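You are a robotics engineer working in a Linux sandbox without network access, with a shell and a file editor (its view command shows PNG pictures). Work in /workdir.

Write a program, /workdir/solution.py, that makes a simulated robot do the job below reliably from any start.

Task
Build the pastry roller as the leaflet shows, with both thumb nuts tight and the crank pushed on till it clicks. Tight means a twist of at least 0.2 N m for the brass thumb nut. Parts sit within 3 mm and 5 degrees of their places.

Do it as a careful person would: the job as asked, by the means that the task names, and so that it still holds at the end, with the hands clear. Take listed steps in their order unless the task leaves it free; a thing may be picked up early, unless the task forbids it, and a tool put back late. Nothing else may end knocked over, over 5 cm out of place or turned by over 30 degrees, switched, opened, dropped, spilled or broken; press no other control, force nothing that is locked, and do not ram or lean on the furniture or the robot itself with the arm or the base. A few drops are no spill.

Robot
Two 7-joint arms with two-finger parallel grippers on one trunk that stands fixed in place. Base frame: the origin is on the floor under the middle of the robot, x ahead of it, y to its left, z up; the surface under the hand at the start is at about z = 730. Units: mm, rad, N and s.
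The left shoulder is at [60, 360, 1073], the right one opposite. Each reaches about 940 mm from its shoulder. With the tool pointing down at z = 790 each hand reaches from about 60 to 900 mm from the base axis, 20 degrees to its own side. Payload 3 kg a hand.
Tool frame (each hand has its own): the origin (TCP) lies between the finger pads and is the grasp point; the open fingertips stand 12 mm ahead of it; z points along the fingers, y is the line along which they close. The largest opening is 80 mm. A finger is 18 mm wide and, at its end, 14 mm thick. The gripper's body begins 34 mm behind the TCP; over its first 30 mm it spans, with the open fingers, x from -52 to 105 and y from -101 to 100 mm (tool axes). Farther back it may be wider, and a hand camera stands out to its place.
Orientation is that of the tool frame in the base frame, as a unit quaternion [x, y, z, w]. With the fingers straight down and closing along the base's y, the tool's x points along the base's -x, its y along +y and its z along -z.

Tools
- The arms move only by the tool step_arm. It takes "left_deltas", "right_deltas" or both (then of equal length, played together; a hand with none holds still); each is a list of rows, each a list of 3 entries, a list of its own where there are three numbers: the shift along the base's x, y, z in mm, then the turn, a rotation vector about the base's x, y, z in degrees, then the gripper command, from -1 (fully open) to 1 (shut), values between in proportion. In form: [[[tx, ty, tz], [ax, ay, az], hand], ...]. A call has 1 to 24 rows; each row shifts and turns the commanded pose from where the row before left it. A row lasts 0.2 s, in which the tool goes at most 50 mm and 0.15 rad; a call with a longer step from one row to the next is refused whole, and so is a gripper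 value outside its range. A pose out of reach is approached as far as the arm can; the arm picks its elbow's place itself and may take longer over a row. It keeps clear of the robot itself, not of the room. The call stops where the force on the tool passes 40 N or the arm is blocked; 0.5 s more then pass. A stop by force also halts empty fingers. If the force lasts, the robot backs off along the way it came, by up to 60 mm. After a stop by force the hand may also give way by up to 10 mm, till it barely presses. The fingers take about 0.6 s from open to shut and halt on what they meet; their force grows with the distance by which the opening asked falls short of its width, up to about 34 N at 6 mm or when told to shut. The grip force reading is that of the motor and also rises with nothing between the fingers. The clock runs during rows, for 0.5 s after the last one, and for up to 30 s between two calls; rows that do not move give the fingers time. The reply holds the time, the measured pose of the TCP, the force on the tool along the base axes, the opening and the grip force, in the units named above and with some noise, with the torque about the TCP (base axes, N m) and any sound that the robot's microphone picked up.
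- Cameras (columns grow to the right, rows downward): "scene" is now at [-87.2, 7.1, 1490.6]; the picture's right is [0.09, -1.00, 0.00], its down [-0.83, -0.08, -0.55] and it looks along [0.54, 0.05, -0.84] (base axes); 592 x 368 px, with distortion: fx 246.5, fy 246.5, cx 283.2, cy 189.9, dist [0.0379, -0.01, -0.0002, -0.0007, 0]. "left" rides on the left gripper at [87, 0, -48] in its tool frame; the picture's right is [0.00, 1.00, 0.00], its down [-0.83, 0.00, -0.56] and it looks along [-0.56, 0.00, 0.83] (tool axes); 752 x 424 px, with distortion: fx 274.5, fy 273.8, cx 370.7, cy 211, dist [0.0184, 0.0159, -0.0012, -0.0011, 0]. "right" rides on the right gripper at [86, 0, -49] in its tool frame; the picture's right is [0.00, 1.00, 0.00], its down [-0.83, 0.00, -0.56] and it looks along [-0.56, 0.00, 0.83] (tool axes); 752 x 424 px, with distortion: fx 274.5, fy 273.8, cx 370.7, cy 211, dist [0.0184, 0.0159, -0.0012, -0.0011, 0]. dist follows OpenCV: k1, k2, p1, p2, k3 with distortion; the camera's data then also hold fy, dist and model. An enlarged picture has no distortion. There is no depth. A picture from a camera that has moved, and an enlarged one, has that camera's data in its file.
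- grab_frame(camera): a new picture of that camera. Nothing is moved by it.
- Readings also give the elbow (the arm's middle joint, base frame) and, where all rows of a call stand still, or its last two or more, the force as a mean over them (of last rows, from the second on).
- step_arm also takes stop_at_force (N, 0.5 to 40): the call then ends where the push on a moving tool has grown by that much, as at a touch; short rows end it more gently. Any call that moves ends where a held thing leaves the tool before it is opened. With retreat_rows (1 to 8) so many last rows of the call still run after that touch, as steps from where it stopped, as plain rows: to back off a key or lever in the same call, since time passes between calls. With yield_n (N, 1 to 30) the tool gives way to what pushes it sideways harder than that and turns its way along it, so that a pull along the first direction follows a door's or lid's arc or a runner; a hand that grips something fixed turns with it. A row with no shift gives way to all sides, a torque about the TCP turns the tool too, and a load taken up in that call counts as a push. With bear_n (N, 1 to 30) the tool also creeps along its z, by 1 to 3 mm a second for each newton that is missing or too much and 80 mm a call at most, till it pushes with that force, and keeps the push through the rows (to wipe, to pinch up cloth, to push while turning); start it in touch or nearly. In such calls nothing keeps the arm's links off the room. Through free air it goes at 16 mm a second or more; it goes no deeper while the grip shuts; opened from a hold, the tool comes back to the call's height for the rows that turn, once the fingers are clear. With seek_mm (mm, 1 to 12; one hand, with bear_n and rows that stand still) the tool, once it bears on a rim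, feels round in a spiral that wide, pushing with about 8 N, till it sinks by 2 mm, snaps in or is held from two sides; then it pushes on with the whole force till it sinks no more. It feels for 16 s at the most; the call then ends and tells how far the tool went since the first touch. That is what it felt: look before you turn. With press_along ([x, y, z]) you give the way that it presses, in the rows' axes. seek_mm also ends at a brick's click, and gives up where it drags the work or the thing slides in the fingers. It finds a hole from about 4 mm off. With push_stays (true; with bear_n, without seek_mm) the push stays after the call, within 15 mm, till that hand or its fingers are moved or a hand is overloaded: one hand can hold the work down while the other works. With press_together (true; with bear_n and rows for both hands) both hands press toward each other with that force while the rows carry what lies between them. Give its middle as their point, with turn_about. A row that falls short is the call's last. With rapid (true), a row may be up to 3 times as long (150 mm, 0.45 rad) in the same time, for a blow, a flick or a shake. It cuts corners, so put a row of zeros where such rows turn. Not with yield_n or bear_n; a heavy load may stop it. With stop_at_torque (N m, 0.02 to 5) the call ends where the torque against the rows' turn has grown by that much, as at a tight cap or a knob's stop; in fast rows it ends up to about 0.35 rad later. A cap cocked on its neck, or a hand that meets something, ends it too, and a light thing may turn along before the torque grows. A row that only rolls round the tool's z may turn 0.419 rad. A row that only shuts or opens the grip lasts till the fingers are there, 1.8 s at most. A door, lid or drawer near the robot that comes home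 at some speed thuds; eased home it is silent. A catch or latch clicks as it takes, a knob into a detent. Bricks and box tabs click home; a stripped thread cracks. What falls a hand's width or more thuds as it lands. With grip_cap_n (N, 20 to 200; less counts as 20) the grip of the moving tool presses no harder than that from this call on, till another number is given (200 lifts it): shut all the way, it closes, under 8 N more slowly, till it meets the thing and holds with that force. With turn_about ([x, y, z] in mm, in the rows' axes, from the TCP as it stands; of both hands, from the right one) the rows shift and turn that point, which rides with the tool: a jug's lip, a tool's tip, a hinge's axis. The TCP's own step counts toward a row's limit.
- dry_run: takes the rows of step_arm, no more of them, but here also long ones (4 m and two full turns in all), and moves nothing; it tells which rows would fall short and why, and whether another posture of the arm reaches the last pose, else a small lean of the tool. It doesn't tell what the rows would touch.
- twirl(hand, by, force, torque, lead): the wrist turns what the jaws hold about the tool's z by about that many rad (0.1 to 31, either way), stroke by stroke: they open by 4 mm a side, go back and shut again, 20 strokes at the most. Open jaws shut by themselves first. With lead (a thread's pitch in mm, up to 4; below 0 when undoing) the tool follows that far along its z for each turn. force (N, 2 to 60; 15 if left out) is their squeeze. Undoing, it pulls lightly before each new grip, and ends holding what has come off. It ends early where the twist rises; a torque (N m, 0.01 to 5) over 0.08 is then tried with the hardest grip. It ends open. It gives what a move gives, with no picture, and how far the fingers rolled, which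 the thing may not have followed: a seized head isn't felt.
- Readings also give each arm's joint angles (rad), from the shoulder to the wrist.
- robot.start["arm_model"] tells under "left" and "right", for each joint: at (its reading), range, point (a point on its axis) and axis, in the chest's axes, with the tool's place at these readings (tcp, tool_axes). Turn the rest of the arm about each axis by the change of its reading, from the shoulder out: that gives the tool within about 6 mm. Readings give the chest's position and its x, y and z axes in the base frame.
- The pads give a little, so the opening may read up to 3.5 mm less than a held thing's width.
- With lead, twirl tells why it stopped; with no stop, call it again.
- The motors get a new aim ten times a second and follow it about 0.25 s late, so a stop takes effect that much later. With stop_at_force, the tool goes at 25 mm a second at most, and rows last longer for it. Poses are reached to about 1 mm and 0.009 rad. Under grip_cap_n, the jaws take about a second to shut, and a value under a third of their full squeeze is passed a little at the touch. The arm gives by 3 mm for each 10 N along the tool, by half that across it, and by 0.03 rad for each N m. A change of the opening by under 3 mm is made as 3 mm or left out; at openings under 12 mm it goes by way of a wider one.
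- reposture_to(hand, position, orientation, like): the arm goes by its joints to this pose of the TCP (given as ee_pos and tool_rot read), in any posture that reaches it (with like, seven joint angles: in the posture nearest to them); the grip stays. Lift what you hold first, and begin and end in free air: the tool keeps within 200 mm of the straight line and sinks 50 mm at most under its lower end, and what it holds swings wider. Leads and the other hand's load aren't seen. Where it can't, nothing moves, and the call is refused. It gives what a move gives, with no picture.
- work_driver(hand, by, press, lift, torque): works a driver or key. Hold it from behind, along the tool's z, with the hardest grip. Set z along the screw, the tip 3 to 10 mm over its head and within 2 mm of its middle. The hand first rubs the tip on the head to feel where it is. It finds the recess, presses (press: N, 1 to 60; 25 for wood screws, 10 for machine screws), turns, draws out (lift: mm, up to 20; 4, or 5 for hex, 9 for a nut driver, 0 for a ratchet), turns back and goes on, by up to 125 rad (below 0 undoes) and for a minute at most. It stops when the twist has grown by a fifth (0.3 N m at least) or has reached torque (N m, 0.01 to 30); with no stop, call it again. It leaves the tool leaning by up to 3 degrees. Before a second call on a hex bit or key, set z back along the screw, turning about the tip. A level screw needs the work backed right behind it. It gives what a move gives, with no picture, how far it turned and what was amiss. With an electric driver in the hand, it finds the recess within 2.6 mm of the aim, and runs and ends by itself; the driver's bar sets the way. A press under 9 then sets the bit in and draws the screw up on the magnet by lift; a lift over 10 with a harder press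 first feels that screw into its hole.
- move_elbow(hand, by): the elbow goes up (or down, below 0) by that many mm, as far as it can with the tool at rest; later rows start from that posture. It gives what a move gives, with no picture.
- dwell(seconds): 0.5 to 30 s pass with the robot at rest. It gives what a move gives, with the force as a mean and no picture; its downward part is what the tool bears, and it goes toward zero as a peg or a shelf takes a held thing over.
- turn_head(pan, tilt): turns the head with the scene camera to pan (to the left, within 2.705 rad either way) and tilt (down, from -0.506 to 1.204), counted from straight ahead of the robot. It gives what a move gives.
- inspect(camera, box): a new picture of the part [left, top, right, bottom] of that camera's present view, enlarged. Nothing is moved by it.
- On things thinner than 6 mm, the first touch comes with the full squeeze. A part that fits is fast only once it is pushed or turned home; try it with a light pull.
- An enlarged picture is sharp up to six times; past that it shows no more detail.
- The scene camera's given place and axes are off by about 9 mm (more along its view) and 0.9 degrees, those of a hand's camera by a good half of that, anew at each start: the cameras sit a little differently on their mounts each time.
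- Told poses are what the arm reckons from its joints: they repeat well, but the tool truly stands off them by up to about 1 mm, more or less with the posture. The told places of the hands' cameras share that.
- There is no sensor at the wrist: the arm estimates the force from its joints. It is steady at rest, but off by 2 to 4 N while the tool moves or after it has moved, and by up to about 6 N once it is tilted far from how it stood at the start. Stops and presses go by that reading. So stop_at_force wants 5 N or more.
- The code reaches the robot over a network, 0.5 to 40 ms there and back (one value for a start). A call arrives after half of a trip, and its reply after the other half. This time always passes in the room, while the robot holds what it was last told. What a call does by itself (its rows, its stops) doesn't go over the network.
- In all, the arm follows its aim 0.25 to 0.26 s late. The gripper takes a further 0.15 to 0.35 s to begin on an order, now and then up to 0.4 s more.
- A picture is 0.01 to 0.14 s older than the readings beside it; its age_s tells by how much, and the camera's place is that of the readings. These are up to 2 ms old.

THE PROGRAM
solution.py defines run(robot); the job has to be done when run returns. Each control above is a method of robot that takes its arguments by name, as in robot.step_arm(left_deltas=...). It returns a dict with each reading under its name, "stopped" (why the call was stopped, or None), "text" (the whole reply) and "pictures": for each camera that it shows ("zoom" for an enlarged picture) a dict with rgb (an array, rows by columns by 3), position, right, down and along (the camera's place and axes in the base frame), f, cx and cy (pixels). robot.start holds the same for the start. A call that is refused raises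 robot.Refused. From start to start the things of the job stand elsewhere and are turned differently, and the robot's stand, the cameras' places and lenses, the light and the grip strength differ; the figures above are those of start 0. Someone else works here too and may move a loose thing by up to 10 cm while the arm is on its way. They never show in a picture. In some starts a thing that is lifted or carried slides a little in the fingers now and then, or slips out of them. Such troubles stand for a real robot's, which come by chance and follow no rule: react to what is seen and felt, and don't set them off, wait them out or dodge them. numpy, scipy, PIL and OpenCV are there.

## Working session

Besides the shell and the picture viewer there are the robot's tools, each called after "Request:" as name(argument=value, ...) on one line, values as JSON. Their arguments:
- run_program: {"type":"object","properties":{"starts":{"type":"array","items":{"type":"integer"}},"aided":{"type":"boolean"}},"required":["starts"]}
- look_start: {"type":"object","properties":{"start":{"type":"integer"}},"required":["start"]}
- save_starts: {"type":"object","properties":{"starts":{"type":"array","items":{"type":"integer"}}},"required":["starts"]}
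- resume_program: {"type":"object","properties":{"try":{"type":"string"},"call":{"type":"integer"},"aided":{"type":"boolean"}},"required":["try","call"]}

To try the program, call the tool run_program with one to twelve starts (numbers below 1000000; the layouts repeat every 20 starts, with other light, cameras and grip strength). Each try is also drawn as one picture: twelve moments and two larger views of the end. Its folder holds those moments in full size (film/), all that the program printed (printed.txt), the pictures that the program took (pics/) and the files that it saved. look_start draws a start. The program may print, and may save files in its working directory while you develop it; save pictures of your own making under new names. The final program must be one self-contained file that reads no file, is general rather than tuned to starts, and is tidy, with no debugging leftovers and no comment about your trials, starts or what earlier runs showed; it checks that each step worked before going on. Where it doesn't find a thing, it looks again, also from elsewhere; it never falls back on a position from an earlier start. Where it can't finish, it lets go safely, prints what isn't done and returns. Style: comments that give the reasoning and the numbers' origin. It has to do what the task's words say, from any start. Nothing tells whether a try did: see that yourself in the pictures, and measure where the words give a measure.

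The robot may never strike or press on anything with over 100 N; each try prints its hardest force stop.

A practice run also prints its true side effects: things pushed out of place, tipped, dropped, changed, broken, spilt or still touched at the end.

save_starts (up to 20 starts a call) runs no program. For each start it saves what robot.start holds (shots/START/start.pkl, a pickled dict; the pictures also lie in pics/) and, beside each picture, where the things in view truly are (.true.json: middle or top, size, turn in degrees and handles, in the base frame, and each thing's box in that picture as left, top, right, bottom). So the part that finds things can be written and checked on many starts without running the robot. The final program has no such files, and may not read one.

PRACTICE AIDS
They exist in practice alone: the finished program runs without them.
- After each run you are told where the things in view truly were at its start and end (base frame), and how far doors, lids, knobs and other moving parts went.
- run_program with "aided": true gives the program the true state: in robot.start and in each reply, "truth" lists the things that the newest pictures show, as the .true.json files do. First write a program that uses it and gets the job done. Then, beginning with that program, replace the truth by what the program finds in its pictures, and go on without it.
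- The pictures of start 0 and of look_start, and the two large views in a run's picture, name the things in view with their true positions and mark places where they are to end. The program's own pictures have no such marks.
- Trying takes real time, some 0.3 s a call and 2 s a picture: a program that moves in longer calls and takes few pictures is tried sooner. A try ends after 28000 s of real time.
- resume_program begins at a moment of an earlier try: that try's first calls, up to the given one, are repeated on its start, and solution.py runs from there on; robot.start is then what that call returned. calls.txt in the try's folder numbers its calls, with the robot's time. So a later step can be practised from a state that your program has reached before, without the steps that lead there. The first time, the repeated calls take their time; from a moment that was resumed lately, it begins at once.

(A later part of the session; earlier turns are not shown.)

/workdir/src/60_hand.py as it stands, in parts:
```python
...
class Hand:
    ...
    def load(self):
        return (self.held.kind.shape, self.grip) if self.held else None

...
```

```bash
cd /workdir && cat src/80_job.py; cat dev/x_log.py dev/tr.py dev/lg.sh dev/build.py dev/ed.py
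```

```text
# ---------------------------------------------------------------- the job

TOUCH = 7.0     # N; the force reading is off by up to 4 N in a move
CAUGHT = 13.0   # N; a chamfer that guides a part in by 1 mm adds 7 N, and the base slides from 20 N on


class Job:
    def __init__(self, robot):
        self.world, readings = World(), dict(robot.start)
        self.hands = self.left, self.right = [Hand(robot, name, readings, self.world) for name in ("left", "right")]
        self.left.other, self.right.other = self.right, self.left
        self.groups, self.surveys = leaflet_steps(), 0

    # ---- getting to know the bench

    def rise(self):
        """Up over the leaflet's top, which is at 995."""
        for hand in self.hands:
            hand.move(shifted(hand.aim, (-40, 0, 1110 - hand.aim[2, 3])), 45)

    def overview(self, x, y):
        views = []
        for hand in self.hands:
            for lean in (25, -5):
                hand.travel(hand.arm.solve(frame((x, y * hand.side, 1110), downward(0, lean))[None])[0][0])
                views.append(hand.picture())
        return views

    def get_bearings(self, x, y):
        """Find the furniture and the base, and on the base how each camera sits on its mount."""
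        world = self.world
        views = self.overview(x, y)
        world.board = find_board(views)
        world.leaflet = find_leaflet(views, world.board)
        world.base = Thing(BASE, find_base(views), True)
        world.things = [world.base]
        for hand in self.hands[::-1]:
            hand.mount[:] = np.eye(4)
            around = hand.views_of(world.base.skin, 8, (220, 340), (34, 20, 5, -10), 9, world.base)
            world.base.pose, edges = calibrate(BASE.shape, world.base.pose, around)
            if edges < SEEN:
                raise Trouble(f"the {hand.name} camera's pictures of the base don't agree")
        world.board = fit(BOARD, world.board, views, (12, 8, 5), FLAT)[0]
        world.leaflet = find_leaflet(views, world.board)

    def survey(self):
        """Find all loose parts anew; every other time from other places, which also reach the bench's far corners."""
        world, views = self.world, []
        xs, ys = (((-95, 105), (350, 150, -50, -250, -420)), ((-150, 10, 200), (480, 260, 50, -150, -340, -470)))[self.surveys % 2]
        self.surveys += 1
        for k, y in enumerate(ys):
            for x in xs[::1 if k % 2 else -1]:
                views += (self.left if y > 0 else self.right).view_down(carry(world.board, (x, y, 10)), 310, (125, 220))
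        follow_base(best_views(views, world.base.place + 150 * Z) or views, world)
        world.things = [t for t in world.things if t.built]
        find_parts(views, world, {kind: kind.count - sum(t.kind is kind for t in world.things) for kind in PARTS})

    def examine(self, hand, thing):
        """A close look from two sides tells how the thing lies."""
        world, kind = self.world, thing.kind
        views = hand.views_of(thing.skin + np.sign(thing.skin - thing.place) * 12, 2, (150 + kind.shape.radius,), without=thing)
        pose, edges = locate(kind, carry(thing.pose, kind.patch), 12, views, world, thing)
        if edges < SEEN:
            world.things.remove(thing)
            raise Trouble(f"the {kind.name} isn't where it was")
        thing.pose, thing.examined = pose, True

    # ---- taking and laying down

    def take(self, way):
        hand, thing, world = way.hand, way.thing, self.world
        hand.set_opening(way.opening)
        hand.failed.append(thing.pose @ way.grasp.pose)
        hand.travel(way.posture)
        # Someone may have moved it while the arm was on its way.
        pose, edges = fit(thing.kind.shape, thing.pose, [hand.picture(thing.skin)], (5, 3, 2, 1.5), FLAT, world.solids(thing))
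        thing.examined = False
        if edges < SEEN or np.abs(carry(pose, thing.kind.shape.skin) - thing.skin).max() > 5:
            raise Trouble(f"the {thing.kind.name} doesn't lie as it did")
        tool = pose @ way.grasp.pose
        hand.correct(backed(tool, Way.BACK))
        above = hand.aim
        try:
            if hand.move(backed(above, -Way.BACK), 4, TOUCH):
                raise Trouble(f"the fingers met something beside the {thing.kind.name}")
            hand.set_opening(0)
            # The pads give, so the opening reads up to 3.5 mm short.
            if not -4.5 < hand.read("width") - way.grasp.width < 2:
                raise Trouble(f"the fingers didn't shut on the {thing.kind.name} as planned")
        except Trouble:
            hand.set_opening(way.opening)
            hand.move(above, 10)
            raise
        world.things.remove(thing)
        hand.held, hand.grip = thing, inverse(way.grasp.pose)
        hand.move(above, 8)
        hand.failed.pop()

    def let_go(self, hand):
        thing = hand.held
        thing.pose = hand.pose @ hand.grip
        hand.set_opening(hand.grasp.width + 12)
        hand.held = None
        return thing

    def lay_down(self, hand, step):
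        """Lay the held thing on a free spot, as near as can be to how it is built in."""
        k, pose, q, _ = plan_laying(hand, hand.held, step, [hand.grasp], [0])
        if k is None:
            raise Trouble(f"there is no spot to lay the {hand.held.kind.name} on")
        hand.travel(q)
        above = hand.aim
        hand.move(shifted(above, -31 * Z), 3, TOUCH)
        thing = self.let_go(hand)
        thing.pose = laid_flat(thing.kind, thing.pose, self.world)
        self.world.things.append(thing)
        hand.move(above, 10)

    # ---- building in

    def line_up(self, hand, step, place, out):
        """The tool pose at which the held part is over its place, as the camera sees both."""
        world = self.world
        close = hand.look_at_load([carry(shifted(world.base.pose @ place, (out - 20) * step.outward(world)), step.kind.shape.skin)])
        follow_base([close, hand.picture(world.base.skin)], world, [(step.kind.shape, hand.pose @ hand.grip)])
        return shifted(world.base.pose @ place @ inverse(hand.grip), out * step.outward(world))

    def slide_in(self, hand, step, place):
        """From the first look on, bring the part in as far as it and the hand go. Tell whether that is far enough."""
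        world, outward = self.world, step.outward(self.world)
        for before, out in zip([None] + step.looks, step.looks):
            if before and hand.move(shifted(hand.aim, (out - before) * outward), 5, TOUCH):
                return False
            tool = self.line_up(hand, step, place, out)
            if np.abs(gap_between(hand.pose, tool) * np.repeat([1, 60], 3)).max() > 10:
                return False        # so large a change is planned anew
            hand.correct(tool)
        depths = np.arange(0, out + 1.0)
        free = np.cumprod(world.gap(shifted(tool, -depths[:, None] * outward), hand.grasp.width + 12) > Hand.ROOM)
        hand.move(shifted(hand.aim, -max(free.sum() - 1, out - step.let_go) * outward), 1.5, CAUGHT)
        # A part that catches on one side tips in the fingers before any force is felt.
        hand.look_at_load()
        out, aside, askew = step.miss(hand.pose @ hand.grip, world)
        return out < step.let_go + 3 and aside < 3 and askew < 5

    def seat(self, hand, step):
        world = self.world
        # If twice is not enough, what was seen must be off by more than the chamfers take up.
        for x, y in ((0, 0), (0, 0), (1.2, 0), (-1.2, 0), (0, 1.2), (0, -1.2)):
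            k, place, q, _ = plan_seating(hand, step, [hand.grasp], [0])
            if k is None:
                break
            hand.travel(q)
            start, outward = hand.aim, step.outward(world)
            try:
                if self.slide_in(hand, step, shifted(place, x * X + y * np.cross(step.way, X))):
                    if step.kind is CRANK:
                        self.click_on(hand, step)
                    self.let_go(hand)
                    return
            finally:
                if hand.held or step.kind is not CRANK:
                    hand.move(shifted(hand.aim, max((start - hand.aim)[:3, 3] @ outward, 0) * outward), 10)
                else:
                    hand.move(backed(hand.aim, 60), 10)
        raise Trouble(f"the {step.name} doesn't go in as it is held")

    def confirm(self, hand, step):
        """Whether the part is in its place; a nut rests higher, on its thread. The hand looks first from where it is."""
        world, place = self.world, self.world.base.pose @ step.places[0]
        points = carry(shifted(place, [0 * Z, 25 * step.outward(world)]), step.kind.shape.skin).reshape(-1, 3)
        for look in (lambda: [hand.picture(points)], lambda: hand.views_of(points, 2, (150 + step.kind.shape.radius,), without=step.thing)):
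            pose, edges = step.sought(look(), world)
            out, aside, askew = step.miss(pose, world)
            if edges > SEEN and out < (step.let_go + 3 if step.kind is NUT else 2.5) and aside < 2.5 and askew < 4:
                step.thing, step.done = Thing(step.kind, pose, True), step.kind is not NUT
                world.things.append(step.thing)
                return True
        return False

    def tighten(self, step):
        """Run the nut down its thread; the twist asked for is half as much again as tight."""
        world, nut = self.world, step.thing
        # 9 mm over the nut's middle the pads span its rim, and their tips pass over the short rod beside it.
        tools = np.array([frame(nut.place + 9 * Z, downward(yaw)) for yaw in range(0, 360, 20)])
        options = []
        for hand in self.hands:
            q, cost = hand.straight([backed(tools, d) for d in (30, 0)], 38, nut)
            cost += np.abs(q[:, 6] - (hand.arm.low[6] + hand.arm.high[6]) / 2) + np.abs(q - hand.read("joint angles")).sum(1) / 4
            options.append((cost.min(), q[cost.argmin()], hand))
        cost, q, hand = min(options, key=lambda o: o[0])
        if cost == np.inf:
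            raise Trouble(f"no hand can turn the {step.name}")
        hand.set_opening(38)
        hand.travel(q)
        tight = False
        try:
            for _ in range(7):
                nut.pose, edges = step.sought([hand.picture(nut.skin)], world)
                if edges < SEEN:
                    raise Trouble(f"the {step.name} isn't seen on its rod")
                if tight:
                    if step.miss(nut.pose, world)[0] > 2.5:
                        raise Trouble(f"the {step.name} is stuck above the plate")
                    return
                upright = frame(nut.place + 9 * Z, downward(heading(-hand.pose[:3, 0])))
                hand.move(upright, 5, TOUCH)
                hand.correct(upright)
                reply = hand.call("twirl", hand=hand.name, by=31, lead=1.25, torque=0.3)
                hand.aim, tight = hand.pose, "torque asked for" in (reply["stopped"] or "")
            raise Trouble(f"the {step.name} doesn't get tight")
        finally:
            hand.move(backed(hand.aim, 30), 10)

    def click_on(self, hand, step):
        """Push the crank home while the other hand backs the roller's far end, so that the base isn't shoved."""
        base, backing, inward = self.world.base.pose, hand.other, -step.outward(self.world)
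        # Leaning out by 20 degrees, the shut fingers meet the axle with their edge, 12.6 mm in from the TCP and 8.2 below.
        brace = base @ frame((0, 82.5 + 12.6, step.places[0, 2, 3] + 8.2), downward(-90, -20))
        hand.stays = True
        try:
            q, cost = backing.straight([shifted(brace, out * inward)[None] for out in (25, 8)], 0)
            if cost[0] == np.inf:
                raise Trouble("the left hand can't back the roller")
            backing.set_opening(0)
            backing.travel(q[0])
            away = backing.aim
            try:
                backing.move(shifted(brace, 6 * inward), 5)
                self.press(hand, backing, inward)
            finally:
                backing.move(away, 5)
                backing.park()
        finally:
            hand.stays = False

    def press(self, hand, backing, inward):
        """Close in from both sides by small steps, each time with the hand that pushes less, till it clicks."""
        hand.move(shifted(hand.aim, -2 * inward), 2)
        ways = {hand: inward, backing: -inward}
        idle = {h: h.read("ft_force") @ way for h, way in ways.items()}
        pushes = lambda: {h: idle[h] - h.read("ft_force") @ way for h, way in ways.items()}
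        try:
            for _ in range(45):
                # The robot itself stops at 40 N.
                weaker = min(ways, key=pushes().get)
                if pushes()[weaker] > 33:
                    break
                weaker.move(shifted(weaker.aim, 0.8 * ways[weaker]))
                if weaker.readings.get("heard") == "snap":
                    return
            raise Trouble("the crank didn't click")
        finally:
            for _ in range(14):
                stronger = max(ways, key=pushes().get)
                if pushes()[stronger] < 4:
                    break
                stronger.move(shifted(stronger.aim, -1.2 * ways[stronger]))

    # ---- the steps

    def advance(self, steps):
        """Do the next thing toward getting one of these steps done."""
        world, kind = self.world, steps[0].kind
        for step in steps:
            if step.thing:
                self.tighten(step)
                step.done = True
                return
        if len(world.loose(kind)) < len(steps):
            # One that slipped out over its place may have dropped right in.
            if any(self.confirm(step.tried, step) for step in steps if step.tried):
                return
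            self.survey()
            if not world.loose(kind):
                raise Trouble(f"no {kind.name} was found")
        try:
            way = plan(self.hands, world.loose(kind), steps)
        except Trouble:
            thing = min(world.loose(kind), key=lambda t: t.examined)
            self.examine(self.left if thing.place[1] > 0 else self.right, thing)
            way = plan(self.hands, world.loose(kind), steps)
        if not way.thing.examined:
            self.examine(way.hand, way.thing)
            way = plan(self.hands, [way.thing], steps)
        self.take(way)
        if not way.step:
            return self.lay_down(way.hand, steps[0])
        way.step.tried = way.hand
        self.seat(way.hand, way.step)
        if not self.confirm(way.hand, way.step):
            raise Trouble(f"the {way.step.name} isn't seen in its place")

    def empty_hands(self, step):
        for hand in self.hands:
            if hand.held and hand.holds:
                self.lay_down(hand, step)
            hand.held = None

    def build(self):
        self.rise()
        attempt(self.get_bearings, ((450, 200), (400, 120), (520, 280)))
        for steps in self.groups:
            for _ in range(14):
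                if todo := [step for step in steps if not step.done]:
                    try:
                        self.empty_hands(todo[0])
                        self.advance(todo)
                    except Trouble as why:
                        print(f"Trying again: {why}.")
            if not all(step.done for step in steps):
                return

    def finish(self):
        todo = [step for steps in self.groups for step in steps if not step.done]
        if todo:
            self.empty_hands(todo[0])
        for hand in self.hands:
            hand.park()
        print("Not done: " + ", ".join(step.name for step in todo) + "." if todo else "The pastry roller is built.")


def attempt(action, variants):
    for arguments in variants:
        try:
            return action(*arguments)
        except Trouble as why:
            last = why
            print(f"Trying again: {why}.")
    raise last


def run(robot):
    job = Job(robot)
    try:
        job.build()
    except Trouble as why:
        print(f"Giving up: {why}.")
    job.finish()


# ---- development only
import pickle, time, os, sys, traceback
np.set_printoptions(precision=1, suppress=True, linewidth=220)
LOGF = None; CALLS = [0]; JOB = [None]; T0 = time.time(); DEV = dict(ckpt=None, until=None)
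def log(*a):
    j = JOB[0]; print(f"{CALLS[0]:4d} {j.left.readings['clock'] if j else 0:5.0f}s {time.time()-T0:5.0f}r", *a, file=LOGF, flush=True)
def f1(v): return np.round(np.asarray(v, float), 1)
_call = Hand.call
def call(self, control, **a):
    r = _call(self, control, **a); CALLS[0] += 1
    if r.get('stopped') or r.get('heard'): log('   *', control, self.name, (r.get('stopped') or '')[:110], r.get('heard') or '', f1(self.read('ee_pos')), f1(self.read('ft_force')), r.get('fingers rolled', ''))
    elif control == 'twirl': log('   twirl', r.get('fingers rolled'), f1(self.read('ee_pos')), f1(self.read('ft_force')))
    return r
Hand.call = call
_pic = Hand.picture; VIEWS = {}
def picture(self, points=None):
    v = _pic(self, points); v.n = CALLS[0]
    VIEWS[v.n] = dict(hand=self.name, tool=self.pose, width=float(self.read('width')), mount=self.mount.copy(), truth=self.readings.get('truth'), drawn=[])
    return v
Hand.picture = picture
def remember(views, shape, T):
    name = next((k.name for k in PARTS + [BASE] if k.shape is shape), None)
    for v in views:
        if name and hasattr(v, 'n'): VIEWS[v.n]['drawn'].append((name, T.copy()))
def wrap(owner, name, after=None, before=None):
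    f = getattr(owner, name) if owner else globals()[name]
    def g(*a, **k):
        b = before(*a, **k) if before else None
        try: r = f(*a, **k)
        except Trouble as e:
            if not getattr(e, 'seen', 0): e.seen = 1; log('!! TROUBLE in', name, e)
            raise
        if after: after(r, b, *a, **k)
        return r
    if owner: setattr(owner, name, g)
    else: globals()[name] = g
LAST = {}
def _fit(r, b, shape, T, views, *a, **k): LAST['e'] = r[1]; LAST['best'] = max(LAST.get('best', 0), r[1]); LAST['n'] = LAST.get('n', 0) + 1; LAST['v'] = views
wrap(None, 'fit', _fit)
def reset(): LAST.update(best=0, n=0)
def d6(a, b): g = gap_between(a, b); return f"{f1(g[:3])} {f1(np.degrees(g[3:]))}"
wrap(None, 'calibrate', lambda r, b, *a: log('calibrate', f1(r[0][:3, 3]), f"yaw {heading(r[0][:3,0]):.1f} tilt {angle(r[0][:3,2],Z):.2f} edges {r[1]:.2f}"))
def _loc(r, b, kind, seed, radius, views, *a):
    if radius == 12: remember(views, kind.shape, r[0]); log('  locate', kind.name, f1(r[0][:3, 3]), f"tilt {angle(r[0][:3,2],Z):.0f} edges {r[1]:.2f}", [v.n for v in views])
wrap(None, 'locate', _loc)
wrap(None, 'follow_base', lambda r, b, views, w, *a: (remember(views, BASE.shape, w.base.pose), log('  base', d6(b, w.base.pose), f"edges {LAST['e']:.2f}")), lambda views, w, *a: w.base.pose.copy())
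wrap(Hand, 'look_at_load', lambda r, b, h, *a: (remember([r], h.held.kind.shape, h.pose @ h.grip), log('  load', d6(b, h.grip), f"edges {LAST['best']:.2f} fits {LAST['n']} w {h.read('width')}")), lambda h, *a: (reset(), h.grip.copy())[1])
wrap(Step, 'sought', lambda r, b, s, views, w: (remember(views, s.kind.shape, r[0]), log('  sought', s.name, f1(s.miss(r[0], w)), f"edges {r[1]:.2f}", [v.n for v in views])))
wrap(None, 'plan', lambda r, b, *a: log('plan', r.thing.kind.name, f1(r.thing.place), r.hand.name, f"w {r.grasp.width} lean {lean_of(r.thing.pose @ r.grasp.pose):.0f} cost {r.cost:.1f} ->", r.step.name if r.step else 'ASIDE'))
wrap(Job, 'survey', lambda r, b, j: log('survey', '; '.join(f"{t.kind.name[:6]} {t.place.round().astype(int)}" + (f" tilt {angle(t.pose[:3,2],Z):.0f}" if t.pose[2,2] < .99 else '') for t in j.world.loose())))
def _tk(r, b, j, way): log('  taken', f"w {way.hand.read('width')} look edges {LAST['e']:.2f}")
wrap(Job, 'take', _tk)
wrap(Job, 'slide_in', lambda r, b, j, h, s, p: log('  slide_in', r, 'miss', f1(s.miss(h.pose @ h.grip, j.world)), 'F', f1(h.read('ft_force'))))
wrap(Job, 'lay_down', lambda r, b, j, h, s: log('  laid', f1(j.world.things[-1].place)))
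for _n in ('examine', 'seat', 'confirm', 'tighten', 'click_on', 'press', 'get_bearings'): wrap(Job, _n)
def snapshot(j):
    w = j.world; K = PARTS + [BASE]
    return dict(board=w.board, leaflet=w.leaflet, things=[(K.index(t.kind), t.pose, t.built, t.examined) for t in w.things], surveys=j.surveys,
                steps=[[(s.done, w.things.index(s.thing) if s.thing in w.things else None) for s in g] for g in j.groups],
                hands=[dict(mount=h.mount.copy(), aim=h.aim, opening=h.opening, camera=h.camera, failed=list(h.failed), readings=None) for h in j.hands], calls=CALLS[0])
def restore(j, c):
    w = j.world; K = PARTS + [BASE]; w.board, w.leaflet = c['board'], c['leaflet']; w.things = []
    for k, P, b, e in c['things']: t = Thing(K[k], P, b); t.examined = e; w.things.append(t)
    w.base = w.things[0]; j.surveys = c['surveys']; CALLS[0] = c['calls']
    for g, cg in zip(j.groups, c['steps']):
        for s, (d, i) in zip(g, cg): s.done, s.thing = d, None if i is None else w.things[i]
    for h, ch in zip(j.hands, c['hands']): h.mount[:] = ch['mount']; h.aim, h.opening, h.camera, h.failed = ch['aim'], ch['opening'], ch['camera'], ch['failed']
CK = {}
class Halt(Exception): pass
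def _adv(j, steps):
    CK[CALLS[0]] = snapshot(j); log('== ckpt', steps[0].kind.name)
    if DEV['until'] and steps[0].kind.name == DEV['until']: raise Halt()
wrap(Job, 'advance', None, _adv)
_run = run
def run(robot):
    global LOGF
    LOGF = open('log.txt', 'w'); init = Job.__init__; start = robot.start
    if DEV['ckpt']:
        D = pickle.load(open(DEV['ckpt'][0], 'rb')); c = D['ck'][DEV['ckpt'][1]]
        class R:
            Refused = robot.Refused; start = {**D['start'], **{k: v for k, v in robot.start.items() if k != 'pictures'}}
            def __getattr__(s, n): return getattr(robot, n)
        start = D['start']; real = R()
        def init2(self, r):
            init(self, r); restore(self, c); JOB[0] = self
        Job.__init__ = init2; Job.get_bearings = lambda *a: None; Job.rise = lambda *a: None
    else:
        real = robot
        def init2(self, r): init(self, r); JOB[0] = self
        Job.__init__ = init2
    try: _run(real)
    except Halt: print('halted')
    except Exception: log(traceback.format_exc()); raise
    finally:
        log('end'); pickle.dump(dict(ck=CK, views=VIEWS, start=dict(start)), open('dev.pkl', 'wb'))
import sys,pickle,glob,time,json
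sys.path.insert(0,'/workdir/dev')
from build import core
exec(core('99'))
np.set_printoptions(precision=2,suppress=True,linewidth=200)
KINDS={k.name:k for k in PARTS+[BASE]}
class Try:
    def __init__(s,name):
        s.dir=glob.glob(f'/workdir/runs/{name}*')[0]; s.D=pickle.load(open(s.dir+'/dev.pkl','rb')); s.V=s.D['views']
        s.off=0
        fs=sorted(glob.glob(s.dir+'/pics/*_zoom.png'),key=lambda f:int(f.split('/')[-1].split('_')[0])); s.files=dict(zip(sorted(s.V),fs[-len(s.V):]))
    def view(s,n,mount=None):
        f=s.files[n]; j=json.load(open(f[:-3]+'json')); d=s.V[n]
        j['rgb']=cv2.imread(f)[...,::-1]; j.setdefault('f',j.get('fx'))
        v=View(j,d['mount'].copy() if mount is None else mount,[(Shape(hand_solids(d['width'])[:7],step=50.0),d['tool'])]); v.n=n; v.tool=d['tool']; v.drawn=[(KINDS[k],T) for k,T in d['drawn']]; v.hand=d['hand']
        return v
    def world(s,n):
        c=s.D['ck'][max(k for k in s.D['ck'] if k<=n)]; w=World(); w.board,w.leaflet=c['board'],c['leaflet']; K=PARTS+[BASE]
        w.things=[Thing(K[k],P,b) for k,P,b,e in c['things']]; w.base=w.things[0]; return w
def draw(view,items,up=1,col=(0,0,255)):
    im=cv2.resize(view.rgb.astype(np.uint8),None,fx=up,fy=up,interpolation=cv2.INTER_CUBIC)
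    for s,T in items:
        _,uv,_=view.edges_of(s,T,[i for i in items if i[1] is not T])
        for u,v in (uv+.5)*up-.5: cv2.circle(im,(int(u*16),int(v*16)),14,col,-1,cv2.LINE_AA,4)
    return im
def save(ims,cols,out='/tmp/a.png',width=None):
    if width: ims=[cv2.resize(i,(width,round(i.shape[0]*width/i.shape[1])),interpolation=cv2.INTER_AREA) for i in ims]
    h=max(i.shape[0] for i in ims); ims=[np.pad(i,((0,h-i.shape[0]),(0,0),(0,0))) for i in ims]
    ims=list(ims)+[np.zeros_like(ims[0])]*(-len(ims)%cols)
    cv2.imwrite(out,np.vstack([np.hstack(ims[i:i+cols]) for i in range(0,len(ims),cols)])[...,::-1])
if __name__=='__main__':
    t=Try(sys.argv[1]); ims=[]
    for n in sys.argv[2:]:
        v=t.view(int(n.rstrip('r'))); im=draw(v,[] if n.endswith('r') else [(k.shape,T) for k,T in v.drawn]); cv2.putText(im,n,(5,20),0,0.7,(255,255,0),2); ims.append(im)
    save(ims,2 if len(ims)<=6 else 3,width=752 if len(ims)<=6 else 500)
#!/bin/bash
# short log: lg.sh run [from] [to]
awk -v a=${2:-0} -v b=${3:-99999} '$1+0>=a && $1+0<=b' /workdir/runs/$1*/log.txt | sed -E 's/ +[0-9]+s +[0-9]+r / /; s/the force on the tool changed by as much as was asked; the commanded pose now/FEEL/; s/ block//g; s/bronze seat/bronze/; s/white spacer/white/; s/black cover/black/; s/ +/ /g; s/\[ /[/g; s/ \]/]/g' | cut -c1-${W:-170}
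import glob,sys
def core(upto='99'):
    return ''.join(open(f).read()+'\n' for f in sorted(glob.glob('/workdir/src/*.py')) if f.split('/')[-1][:2]<=upto)
if __name__=='__main__':
    upto=sys.argv[1] if len(sys.argv)>1 else '99'
    s=core(upto)+''.join(open(f).read() for f in sys.argv[2:])
    open('/workdir/solution.py','w').write(s.rstrip()+'\n'); compile(s,'solution.py','exec'); print(len(s.splitlines()),'lines')
def sub(p,a,b):
    p='/workdir/src/'+p if not p.startswith(('/','dev')) else p
    s=open(p).read(); assert s.count(a)==1,(p,a,s.count(a)); open(p,'w').write(s.replace(a,b))
```

```bash
cd /workdir && ls runs start0/pics shots | head -80; ls runs/020_start1 | head; cat solution.py | tail -60
```

```text
runs:
002_start0
003_start0
004_start0
005_start0
006_start0
007_start0
008_start0
009_start0
010_start0
011_start0
012_start0
013_start0
014_start0
015_start1
015_start10
015_start11
015_start12
015_start2
015_start3
015_start4
015_start5
015_start6
015_start7
015_start8
015_start9
016_start13
016_start14
016_start15
016_start16
016_start17
016_start18
016_start19
016_start9
017_start9
018_start13
018_start14
018_start15
018_start16
018_start17
018_start18
018_start19
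018_start9
019_start1
020_start1
020_start2
020_start5
021_start1

shots:
0
1
10
11
12
13
14
15
16
17
18
19
2
3
4
5
6
7
8
9

start0/pics:
000_left.json
000_left.png
000_right.json
000_right.png
000_scene.json
000_scene.png
calls.txt
dev.pkl
film
film.png
log.txt
pics
printed.txt
solution.py
import numpy as np
def run(robot):
    h='right'; r=robot.start; p0=np.array(r[h+'_ee_pos']); print('p0',p0,r[h+'_ft_force'])
    def go(d,n,**k): return robot.step_arm(right_deltas=[[(np.array(d,float)/n).tolist(),[0,0,0],1]]*n,**k)
    def to(p,r):
        for _ in range(2): r=go(p-np.array(r[h+'_ee_pos']),2)
        return r
    for dx,dy in [(0,0),(-.7,0),(-1.4,0),(-2.1,0),(-2.8,0),(.7,0),(1.4,0),(-.7,.7),(-.7,1.4),(-.7,2.1),(-.7,-.7),(-.7,-1.4),(-.7,-2.1)]:
        r=to(p0+[dx,dy,-8],r); a=np.array(r[h+'_ee_pos'])-p0; f0=np.array(r[h+'_ft_force'])
        r=go([0,0,-18],12,stop_at_force=13); b=np.array(r[h+'_ee_pos'])-p0
        print(a.round(1),'->',b.round(1),(np.array(r[h+'_ft_force'])-f0).round(1),(r['stopped'] or '')[:18],r[h+'_width'])
        r=go([0,0,-8-b[2]],3)
        if r[h+'_width']<10 or r['stopped']: print(r['stopped']); break
```

View /workdir/start0/pics/000_scene.png

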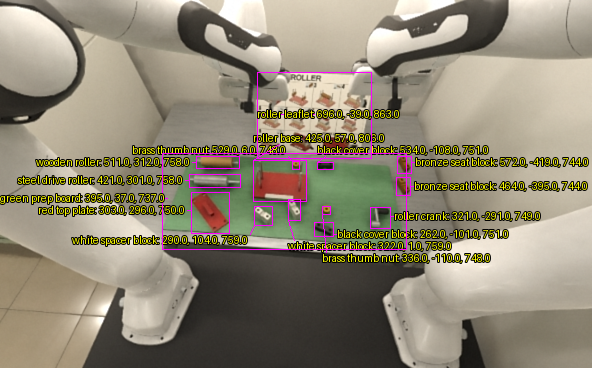

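```bash
cd /workdir && bash dev/lg.sh 020_start1 0 520 | grep -v ckpt | head -150
```

```text
 29 calibrate [523.2 8.1 737.4] yaw 0.3 tilt 0.24 edges 0.58
 47 calibrate [525.3 7.2 738.1] yaw -0.2 tilt 0.22 edges 0.60
 69 base [-2.2 -0.1 0.5] [-0.3 -0.1 0.4] edges 0.75
 69 survey wooden [611 262 758]; steel [521 262 758]; top pl [388 246 738]; crank [392 -308 750]; bronze [361 -189 751]; bronze [499 -148 751]; white [467 -424 756] tilt 
 69 plan bronze [360.8 -188.8 751.1] left w 18 lean 0 cost 0.8 -> left bronze seat
 77 locate bronze [363. -189. 752.3] tilt 0 edges 0.68 [73, 77]
 77 plan bronze [363. -189. 752.3] left w 18 lean 0 cost 0.7 -> left bronze seat
 86 taken w 18.0 look edges 0.84
 89 load [-0.2 -0.9 2.4] [-0.4 -0.4 -0.] edges 0.86 fits 1 w 18.0
 90 base [2.4 -0.2 -1.] [0.3 0.1 -0.2] edges 0.75
 92 * step_arm left stopped in row 15 (left hand): FEEL l [526.1 76.9 898.1] [-1. 0.7 -0.6] 
 93 load [0.1 0.5 -0.3] [0.2 0.4 0.3] edges 0.89 fits 1 w 18.0
 93 slide_in False miss [118.4 0.4 0.4] F [-1. 0.7 -0.6]
 96 load [-0.1 0. -0.] [-0.1 -0.1 -0.1] edges 0.87 fits 1 w 18.0
 97 base [-0.3 0.6 0.1] [0. -0. -0.1] edges 0.75
 102 load [0.1 0. -0.1] [0. 0.4 -0.2] edges 0.82 fits 1 w 18.0
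 102 slide_in True miss [59.4 1. 0.4] F [-1.7 0.6 -0.9]
 105 sought left bronze [-1.3 0.5 0.5] edges 0.75 [105]
 105 plan bronze [498.9 -148.1 751.4] right w 58 lean 10 cost 2.0 -> right bronze seat
 113 locate bronze [498.7 -147.8 751.6] tilt 0 edges 0.74 [109, 113]
 113 plan bronze [498.7 -147.8 751.6] right w 58 lean 0 cost 2.1 -> right bronze seat
 120 taken w 57.7 look edges 0.83
 123 load [-1.2 0.4 -0.] [-0.1 -0.5 0.] edges 0.79 fits 1 w 57.7
 124 base [-2.6 0.5 0.1] [-0.1 0.1 0.4] edges 0.68
 128 load [0.8 -0.2 -0.2] [-0.1 0.1 -0.] edges 0.76 fits 1 w 57.7
 128 slide_in True miss [63.7 0.6 0.4] F [-1.4 5.1 3.7]
 131 sought right bronze [-2.4 0.5 0.9] edges 0.71 [131]
 131 plan wooden roller [611.2 261.7 758.2] left w 40 lean 10 cost 1.2 -> wooden roller
 136 locate wooden roller [611.5 262.2 758.4] tilt 0 edges 0.56 [134, 136]
 136 plan wooden roller [611.5 262.2 758.4] left w 40 lean 10 cost 1.2 -> wooden roller
 145 taken w 39.7 look edges 0.51
 148 load [-1.2 0.3 -0.5] [-0. 0.2 -0.1] edges 0.62 fits 1 w 39.7
 149 base [2.6 -1.3 0.8] [-0. -0.4 -0.7] edges 0.43
 152 load [0. 0.3 -0.2] [0. -0.1 0.2] edges 0.59 fits 1 w 39.7
 153 base [0.1 -0.3 -0.9] [-0. 0.2 -0.1] edges 0.48
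 156 load [-0.3 0.1 -0.1] [0. -0.5 0.1] edges 0.54 fits 1 w 39.7
 156 slide_in True miss [1.7 0.4 0.8] F [-1.2 0.5 -1.2]
 159 sought wooden roller [0.8 0.6 0.9] edges 0.61 [159]
 159 plan white [385.4 -34.6 758.9] left w 18 lean 0 cost 0.7 -> left white spacer
 166 locate white [387.7 -35.3 758.9] tilt 0 edges 0.68 [162, 166]
 166 plan white [387.7 -35.3 758.9] left w 18 lean 0 cost 0.7 -> left white spacer
 175 taken w 17.7 look edges 0.83
 178 load [-0.8 -0.5 0.2] [0.4 0. 0.1] edges 0.74 fits 1 w 17.7
 179 base [0. 0.9 -0.1] [0.2 0.2 0.3] edges 0.75
 184 load [0.1 0.1 -0.3] [0. 0.5 0.] edges 0.78 fits 1 w 17.7
 184 slide_in True miss [21.3 0.5 0.3] F [-1.7 0.9 0.1]
 187 sought left white [0.4 0.7 0.3] edges 0.75 [187]
 187 plan white [466.7 -424. 756.1] right w 18 lean 2 cost 0.6 -> right white spacer
 195 locate white [466.6 -423.6 756.] tilt 12 edges 0.72 [191, 195]
 195 plan white [466.6 -423.6 756.] right w 18 lean 2 cost 0.6 -> right white spacer
 202 taken w 17.7 look edges 0.82
 206 load [-0.5 -0.7 0.] [-0.5 0. 0.2] edges 0.78 fits 1 w 17.7
 207 base [-2. 0. 1.] [-0.4 0.2 0.6] edges 0.67
 209 * step_arm right stopped in row 16 (right hand): FEEL [525.6 -62.8 910.1] [-1.3 2.1 1.7] 
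 210 load [-0.2 -0.2 -0.] [0.2 0.1 -0.] edges 0.78 fits 1 w 17.7
 210 slide_in False miss [89.9 0.4 0.2] F [-1.3 2.1 1.7]
 213 load [0.4 0.1 0.1] [0.1 0.1 0.1] edges 0.77 fits 1 w 17.7
 214 base [0. -0.1 0.] [0. -0.1 0.] edges 0.63
 216 * step_arm right stopped in row 16 (right hand): FEEL [525.7 -62.5 909.6] [-1.1 1.5 2.6] 
 217 load [-0.6 0.1 -0.4] [-0. -0.1 -0.] edges 0.78 fits 1 w 17.7
 217 slide_in False miss [89.7 0.4 0.4] F [-1.1 1.5 2.6]
 220 load [0.2 -0.1 0.3] [-0. -0.1 -0.] edges 0.77 fits 1 w 17.7
 221 base [-0.1 0. 0.1] [-0. -0. -0.] edges 0.64
 223 * step_arm right stopped in row 14 (right hand): FEEL [526.6 -61.9 911.] [-1.8 2. 1.6] 
 224 load [0. 0. -0.3] [0.1 0.1 -0.] edges 0.78 fits 1 w 17.7
 224 slide_in False miss [90.9 1.3 0.2] F [-1.8 2. 1.6]
 227 load [0.2 0.1 0.] [-0.1 0.1 0.1] edges 0.78 fits 1 w 17.7
 228 base [0.1 0.1 0.1] [0. 0.1 0.] edges 0.64
 233 load [-0.4 -0.1 -0.] [0.1 -0. 0.] edges 0.85 fits 1 w 17.7
 233 slide_in True miss [24.9 1.2 0.4] F [-0.5 1.2 1.4]
 236 sought right white [-0.5 0.4 0.8] edges 0.75 [236]
 236 plan steel roller [521. 262.4 757.6] left w 40 lean 0 cost 0.8 -> steel roller
 242 locate steel roller [521.6 262.4 758.1] tilt 0 edges 0.44 [240, 242]
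 242 plan steel roller [521.6 262.4 758.1] left w 40 lean 0 cost 0.8 -> steel roller
 249 taken w 39.7 look edges 0.42
 252 load [0. 0.7 -0.6] [-0. -0.4 0.1] edges 0.45 fits 31 w 39.7
 253 base [2.8 -0.4 -0.3] [0.3 -0.4 0.8] edges 0.44
 256 load [-0.1 0. 0.3] [-0. 0.4 0.] edges 0.47 fits 1 w 39.7
 257 base [-1.1 -0.2 -0.2] [-0. 0. -2.] edges 0.34
 260 load [-0.8 -0.3 -0.1] [0. -0.2 -0.1] edges 0.46 fits 1 w 39.7
 260 slide_in True miss [1.7 0.7 0.5] F [-2.4 -1. -3.6]
 263 sought steel roller [0. 0.5 0.9] edges 0.55 [263]
 263 plan black [653. -367.8 751.3] right w 18 lean 0 cost 0.8 -> right black cover
 271 locate black [653. -366.9 750.4] tilt 0 edges 0.75 [267, 271]
 271 plan black [653. -366.9 750.4] right w 18 lean 0 cost 0.8 -> right black cover
 280 taken w 17.7 look edges 0.84
 281 !! TROUBLE in seat the black has slipped out
 282 sought right black [1.8 0.5 1.8] edges 0.23 [282]
 286 sought right black [-2.5 1.3 0.6] edges 0.23 [284, 286]
 326 base [0. 0.3 0.3] [-0. 0.2 0.5] edges 0.67
 326 survey top pl [388 246 739]; crank [394 -307 749]; black [685 -295 743] tilt 180; black [343 -113 750]; thumb [533 -397 747]; thumb [385 -244 748]
 326 plan black [342.7 -112.7 750.4] left w 18 lean 0 cost 0.8 -> right black cover
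 335 locate black [345.2 -112.9 751.4] tilt 0 edges 0.71 [331, 335]
 335 plan black [345.2 -112.9 751.4] left w 18 lean 0 cost 0.7 -> right black cover
 345 taken w 17.7 look edges 0.87
 349 load [0.8 0.7 1.4] [0.2 -0.4 0.8] edges 0.77 fits 1 w 17.7
 350 base [-0.7 -0.3 -0.5] [0.1 0.3 -0.1] edges 0.56
 352 * step_arm left stopped in row 16 (left hand): FEEL l [524.4 -63. 894.9] [-1. 0.2 0.] 
 353 load [-0.2 -0.1 -0.2] [-0.2 0.1 -0.1] edges 0.80 fits 1 w 17.7
 353 slide_in False miss [48.3 0.6 0.3] F [-1. 0.2 0.]
 356 load [0.1 0.1 -0.] [-0. -0.2 0.1] edges 0.78 fits 1 w 17.7
 357 base [-0.1 0.1 0.1] [-0. 0. 0.] edges 0.54
 361 load [0.5 0.4 -0.8] [-0.1 -1. -0.3] edges 0.72 fits 1 w 17.7
 361 slide_in True miss [10. 0.9 1.4] F [-0.5 0.7 0.3]
 364 sought right black [-1.3 0.5 0.4] edges 0.78 [364]
 364 plan black [685.4 -295.2 743.1] right w 58 lean 30 cost 4.8 -> ASIDE
 373 locate black [685.6 -294.2 742.2] tilt 180 edges 0.81 [369, 373]
 373 plan black [685.6 -294.2 742.2] right w 58 lean 30 cost 4.9 -> ASIDE
 383 taken w 57.4 look edges 0.83
 390 laid [528.9 -224.1 747.]
 390 plan black [528.9 -224.1 747.] right w 58 lean 30 cost 5.4 -> ASIDE
 398 locate black [530. -224.1 746.3] tilt 90 edges 0.73 [394, 398]
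 398 plan black [530. -224.1 746.3] right w 58 lean 30 cost 5.6 -> ASIDE
 408 taken w 57.4 look edges 0.83
 415 laid [528.8 -224.2 751.]
 415 plan black [528.8 -224.2 751.] right w 18 lean 0 cost 0.7 -> left black cover
 423 locate black [530.1 -226.7 750.3] tilt 0 edges 0.73 [419, 423]
 423 plan black [530.1 -226.7 750.3] right w 18 lean 0 cost 0.8 -> left black cover
 426 !! TROUBLE in take the black doesn't lie as it did
 426 plan black [530.1 -226.7 750.3] right w 18 lean 0 cost 1.1 -> left black cover
 432 locate black [532.8 -236.9 767.] tilt 90 edges 0.01 [428, 432]
 432 !! TROUBLE in examine the black isn't where it was
 455 base [-1. 0.2 0.5] [-0.3 -0.2 0.6] edges 0.71
 455 survey top pl [388 246 739]; crank [391 -308 750]; black [458 -282 751]; thumb [533 -397 748]; thumb [385 -244 748]
 455 plan black [457.9 -282.4 751.4] right w 18 lean 0 cost 0.9 -> left black cover
 462 locate black [457.8 -282. 750.6] tilt 0 edges 0.74 [458, 462]
 462 plan black [457.8 -282. 750.6] right w 18 lean 0 cost 0.9 -> left black cover
 471 taken w 17.7 look edges 0.85
 471 !! TROUBLE in seat the black has slipped out
 472 sought left black [0.2 0. 0.] edges 0.17 [472]
 478 sought left black [8.5 0.2 2.5] edges 0.32 [475, 478]
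 518 base [2. 0.1 -0.1] [0.2 -0.1 -0.6] edges 0.68
 518 survey top pl [388 245 739]; crank [393 -307 749]; black [441 -264 747] tilt 90; thumb [533 -397 748]; thumb [385 -244 748]
 518 plan black [441.4 -263.5 746.9] left w 58 lean 30 cost 5.2 -> ASIDE
```

```bash
cd /workdir && cat runs/021_start1/printed.txt; head -c 1500 runs/020_start1/printed.txt; ls shots/1 shots/1/pics; python - <<'E'
import json
d=json.load(open('/workdir/shots/1/pics/000_scene.true.json'))
print(json.dumps(d)[:2500])
E
```

```text
p0 [525.9 -62.7 926.5] [-0.6, 1.4, 0.6]
[-0.9 -0.2 -8. ] -> [ -0.6  -0.1 -16.9] [ 0.5 -0.5  0.2] stopped in row 11  17.7
[-0.1 -1.  -7.7] -> [ -0.1  -0.2 -16.3] [-0.9 -2.   0.4] stopped in row 11  17.7
[-1.5  0.3 -8. ] -> [ -1.8   0.2 -26.1] [ 0.5 -1.2  3.5]  17.7
[-2.5  0.1 -8.2] -> [ -2.5  -0.1 -26.5] [ 0.  -1.4  1.4]  17.7
[-2.5 -0.1 -7.7] -> [ -2.7  -0.3 -26.7] [0.9 1.1 2.5]  17.7
[ 0.8 -0.2 -8.3] -> [  0.4  -0.1 -15.8] [0.6 0.4 1.5] stopped in row 10  17.7
[ 1.4 -0.4 -8.3] -> [  1.5  -0.6 -14.7] [ 1.4 -1.8  2.2] stopped in row 9 ( 17.7
[-1.   0.9 -7.9] -> [ -0.8   1.1 -17. ] [-0.6 -0.7 -1.8] stopped in row 11  17.7
[-1.3  1.4 -7.6] -> [ -1.    1.1 -17. ] [0.5 1.3 2.9] stopped in row 10  17.7
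[-0.5  2.3 -7.8] -> [ -0.3   1.4 -16.6] [-1.9  1.4  1.5] stopped in row 10  17.7
[-0.8 -0.6 -7.6] -> [ -1.2  -0.5 -17.4] [ 1.  -2.5 -1. ] stopped in row 11  17.7
[-0.8 -2.2 -7.2] -> [ -0.2  -1.6 -16.5] [ 0.3 -0.6  1.3] stopped in row 11  17.7
[-0.9 -2.4 -8.2] -> [ -0.6  -1.2 -16.7] [-0.2  0.1 -0.3] stopped in row 11  17.7
Trying again: the black cover block has slipped out.
Trying again: the black cover block doesn't lie as it did.
Trying again: the black cover block isn't where it was.
Trying again: the black cover block has slipped out.
Trying again: the base isn't seen where it was.
Trying again: the base isn't seen where it was.
Trying again: the base isn't seen where it was.
Trying again: the base isn't seen where it was.
Trying again: the base isn't seen where it was.
Trying again: the base isn't seen where it was.
Trying again: the base isn't seen where it was.
Trying again: the base isn't seen where it was.
Trying again: the top plate has slipped out.
Trying again: the base isn't seen where it was.
Trying again: the base isn't seen where it was.
Trying again: the top plate has slipped out.
Trying again: the base isn't seen where it was.
Trying again: the base isn't seen where it was.
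Not done: top plate, left thumb nut, right thumb nut, crank.
shots/1:
pics
start.pkl

shots/1/pics:
000_left.json
000_left.png
000_left.true.json
000_right.json
000_right.png
000_right.true.json
000_scene.json
000_scene.png
000_scene.true.json
{"time_s": 0.0, "things": [{"name": "bronze seat block", "centre": [500.0, -149.0, 752.0], "size": [18.0, 58.0, 28.0], "yaw": -96.0, "tilt": 0, "foot_top_z": [738.0, 766.0], "box": [275, 165, 298, 182]}, {"name": "bronze seat block", "centre": [362.0, -189.0, 752.0], "size": [18.0, 58.0, 28.0], "yaw": -126.0, "tilt": 0, "foot_top_z": [738.0, 766.0], "box": [331, 165, 352, 186]}, {"name": "white spacer block", "centre": [467.0, -425.0, 757.0], "size": [18.0, 58.0, 42.0], "yaw": -168.0, "tilt": 13, "foot_top_z": [730.0, 783.0], "box": [321, 118, 328, 136]}, {"name": "white spacer block", "centre": [387.0, -35.0, 759.0], "size": [18.0, 58.0, 42.0], "yaw": 154.0, "tilt": 0, "foot_top_z": [738.0, 779.0], "box": [306, 192, 328, 220]}, {"name": "black cover block", "centre": [344.0, -113.0, 751.0], "size": [18.0, 58.0, 26.0], "yaw": 58.0, "tilt": 0, "foot_top_z": [738.0, 764.0], "box": [331, 182, 354, 204]}, {"name": "black cover block", "centre": [654.0, -369.0, 751.0], "size": [18.0, 58.0, 26.0], "yaw": -48.0, "tilt": 0, "foot_top_z": [738.0, 764.0], "box": [252, 121, 272, 134]}, {"name": "wooden roller", "centre": [611.0, 262.0, 758.0], "size": [40.0, 40.0, 166.0], "yaw": -180.0, "tilt": 90, "foot_top_z": [737.0, 779.0], "box": [137, 243, 189, 309]}, {"name": "steel drive roller", "centre": [521.0, 251.0, 758.0], "size": [40.0, 40.0, 187.0], "yaw": 180.0, "tilt": 90, "foot_top_z": [737.0, 779.0], "box": [181, 247, 232, 323]}, {"name": "red top plate", "centre": [388.0, 246.0, 750.0], "size": [162.0, 58.0, 24.0], "yaw": 137.0, "tilt": 0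, "foot_top_z": [738.0, 762.0], "box": [244, 268, 313, 345]}, {"name": "brass thumb nut", "centre": [534.0, -398.0, 748.0], "size": [26.0, 26.0, 20.0], "yaw": -144.0, "tilt": 0, "foot_top_z": [738.0, 758.0], "box": [297, 125, 306, 134]}, {"name": "brass thumb nut", "centre": [386.0, -244.0, 748.0], "size": [26.0, 26.0, 20.0], "yaw": -1.0, "tilt": 0, "foot_top_z": [738.0, 758.0], "box": [332, 158, 342, 167]}, {"name": "roller crank", "centre": [422.0, -341.0, 749.0], "size": [75.0, 22.0, 66.0], "yaw": 0.0, "tilt": 90, "foot_top_z": [738.0, 760.0], "box": [320, 135, 345, 154]}, {"name": "roller base", "centre": [525.0, 7.0, 806.0], "size": [190.0, 117.0, 137.0], "yaw": -90.0, "tilt": 0, "foot_top_z": [738.0, 875.0], "box": [216, 145, 291, 241]}, {"name": "green prep board", "centre": [495.0, -13.0, 737.0], "size": [800.0, 340.0, 14.0], "yaw": -90.0, "tilt": 0, "foot_top_z": [730.0, 744.0], "box": [101, 125, 369, 385]}, {"name": "ro
```

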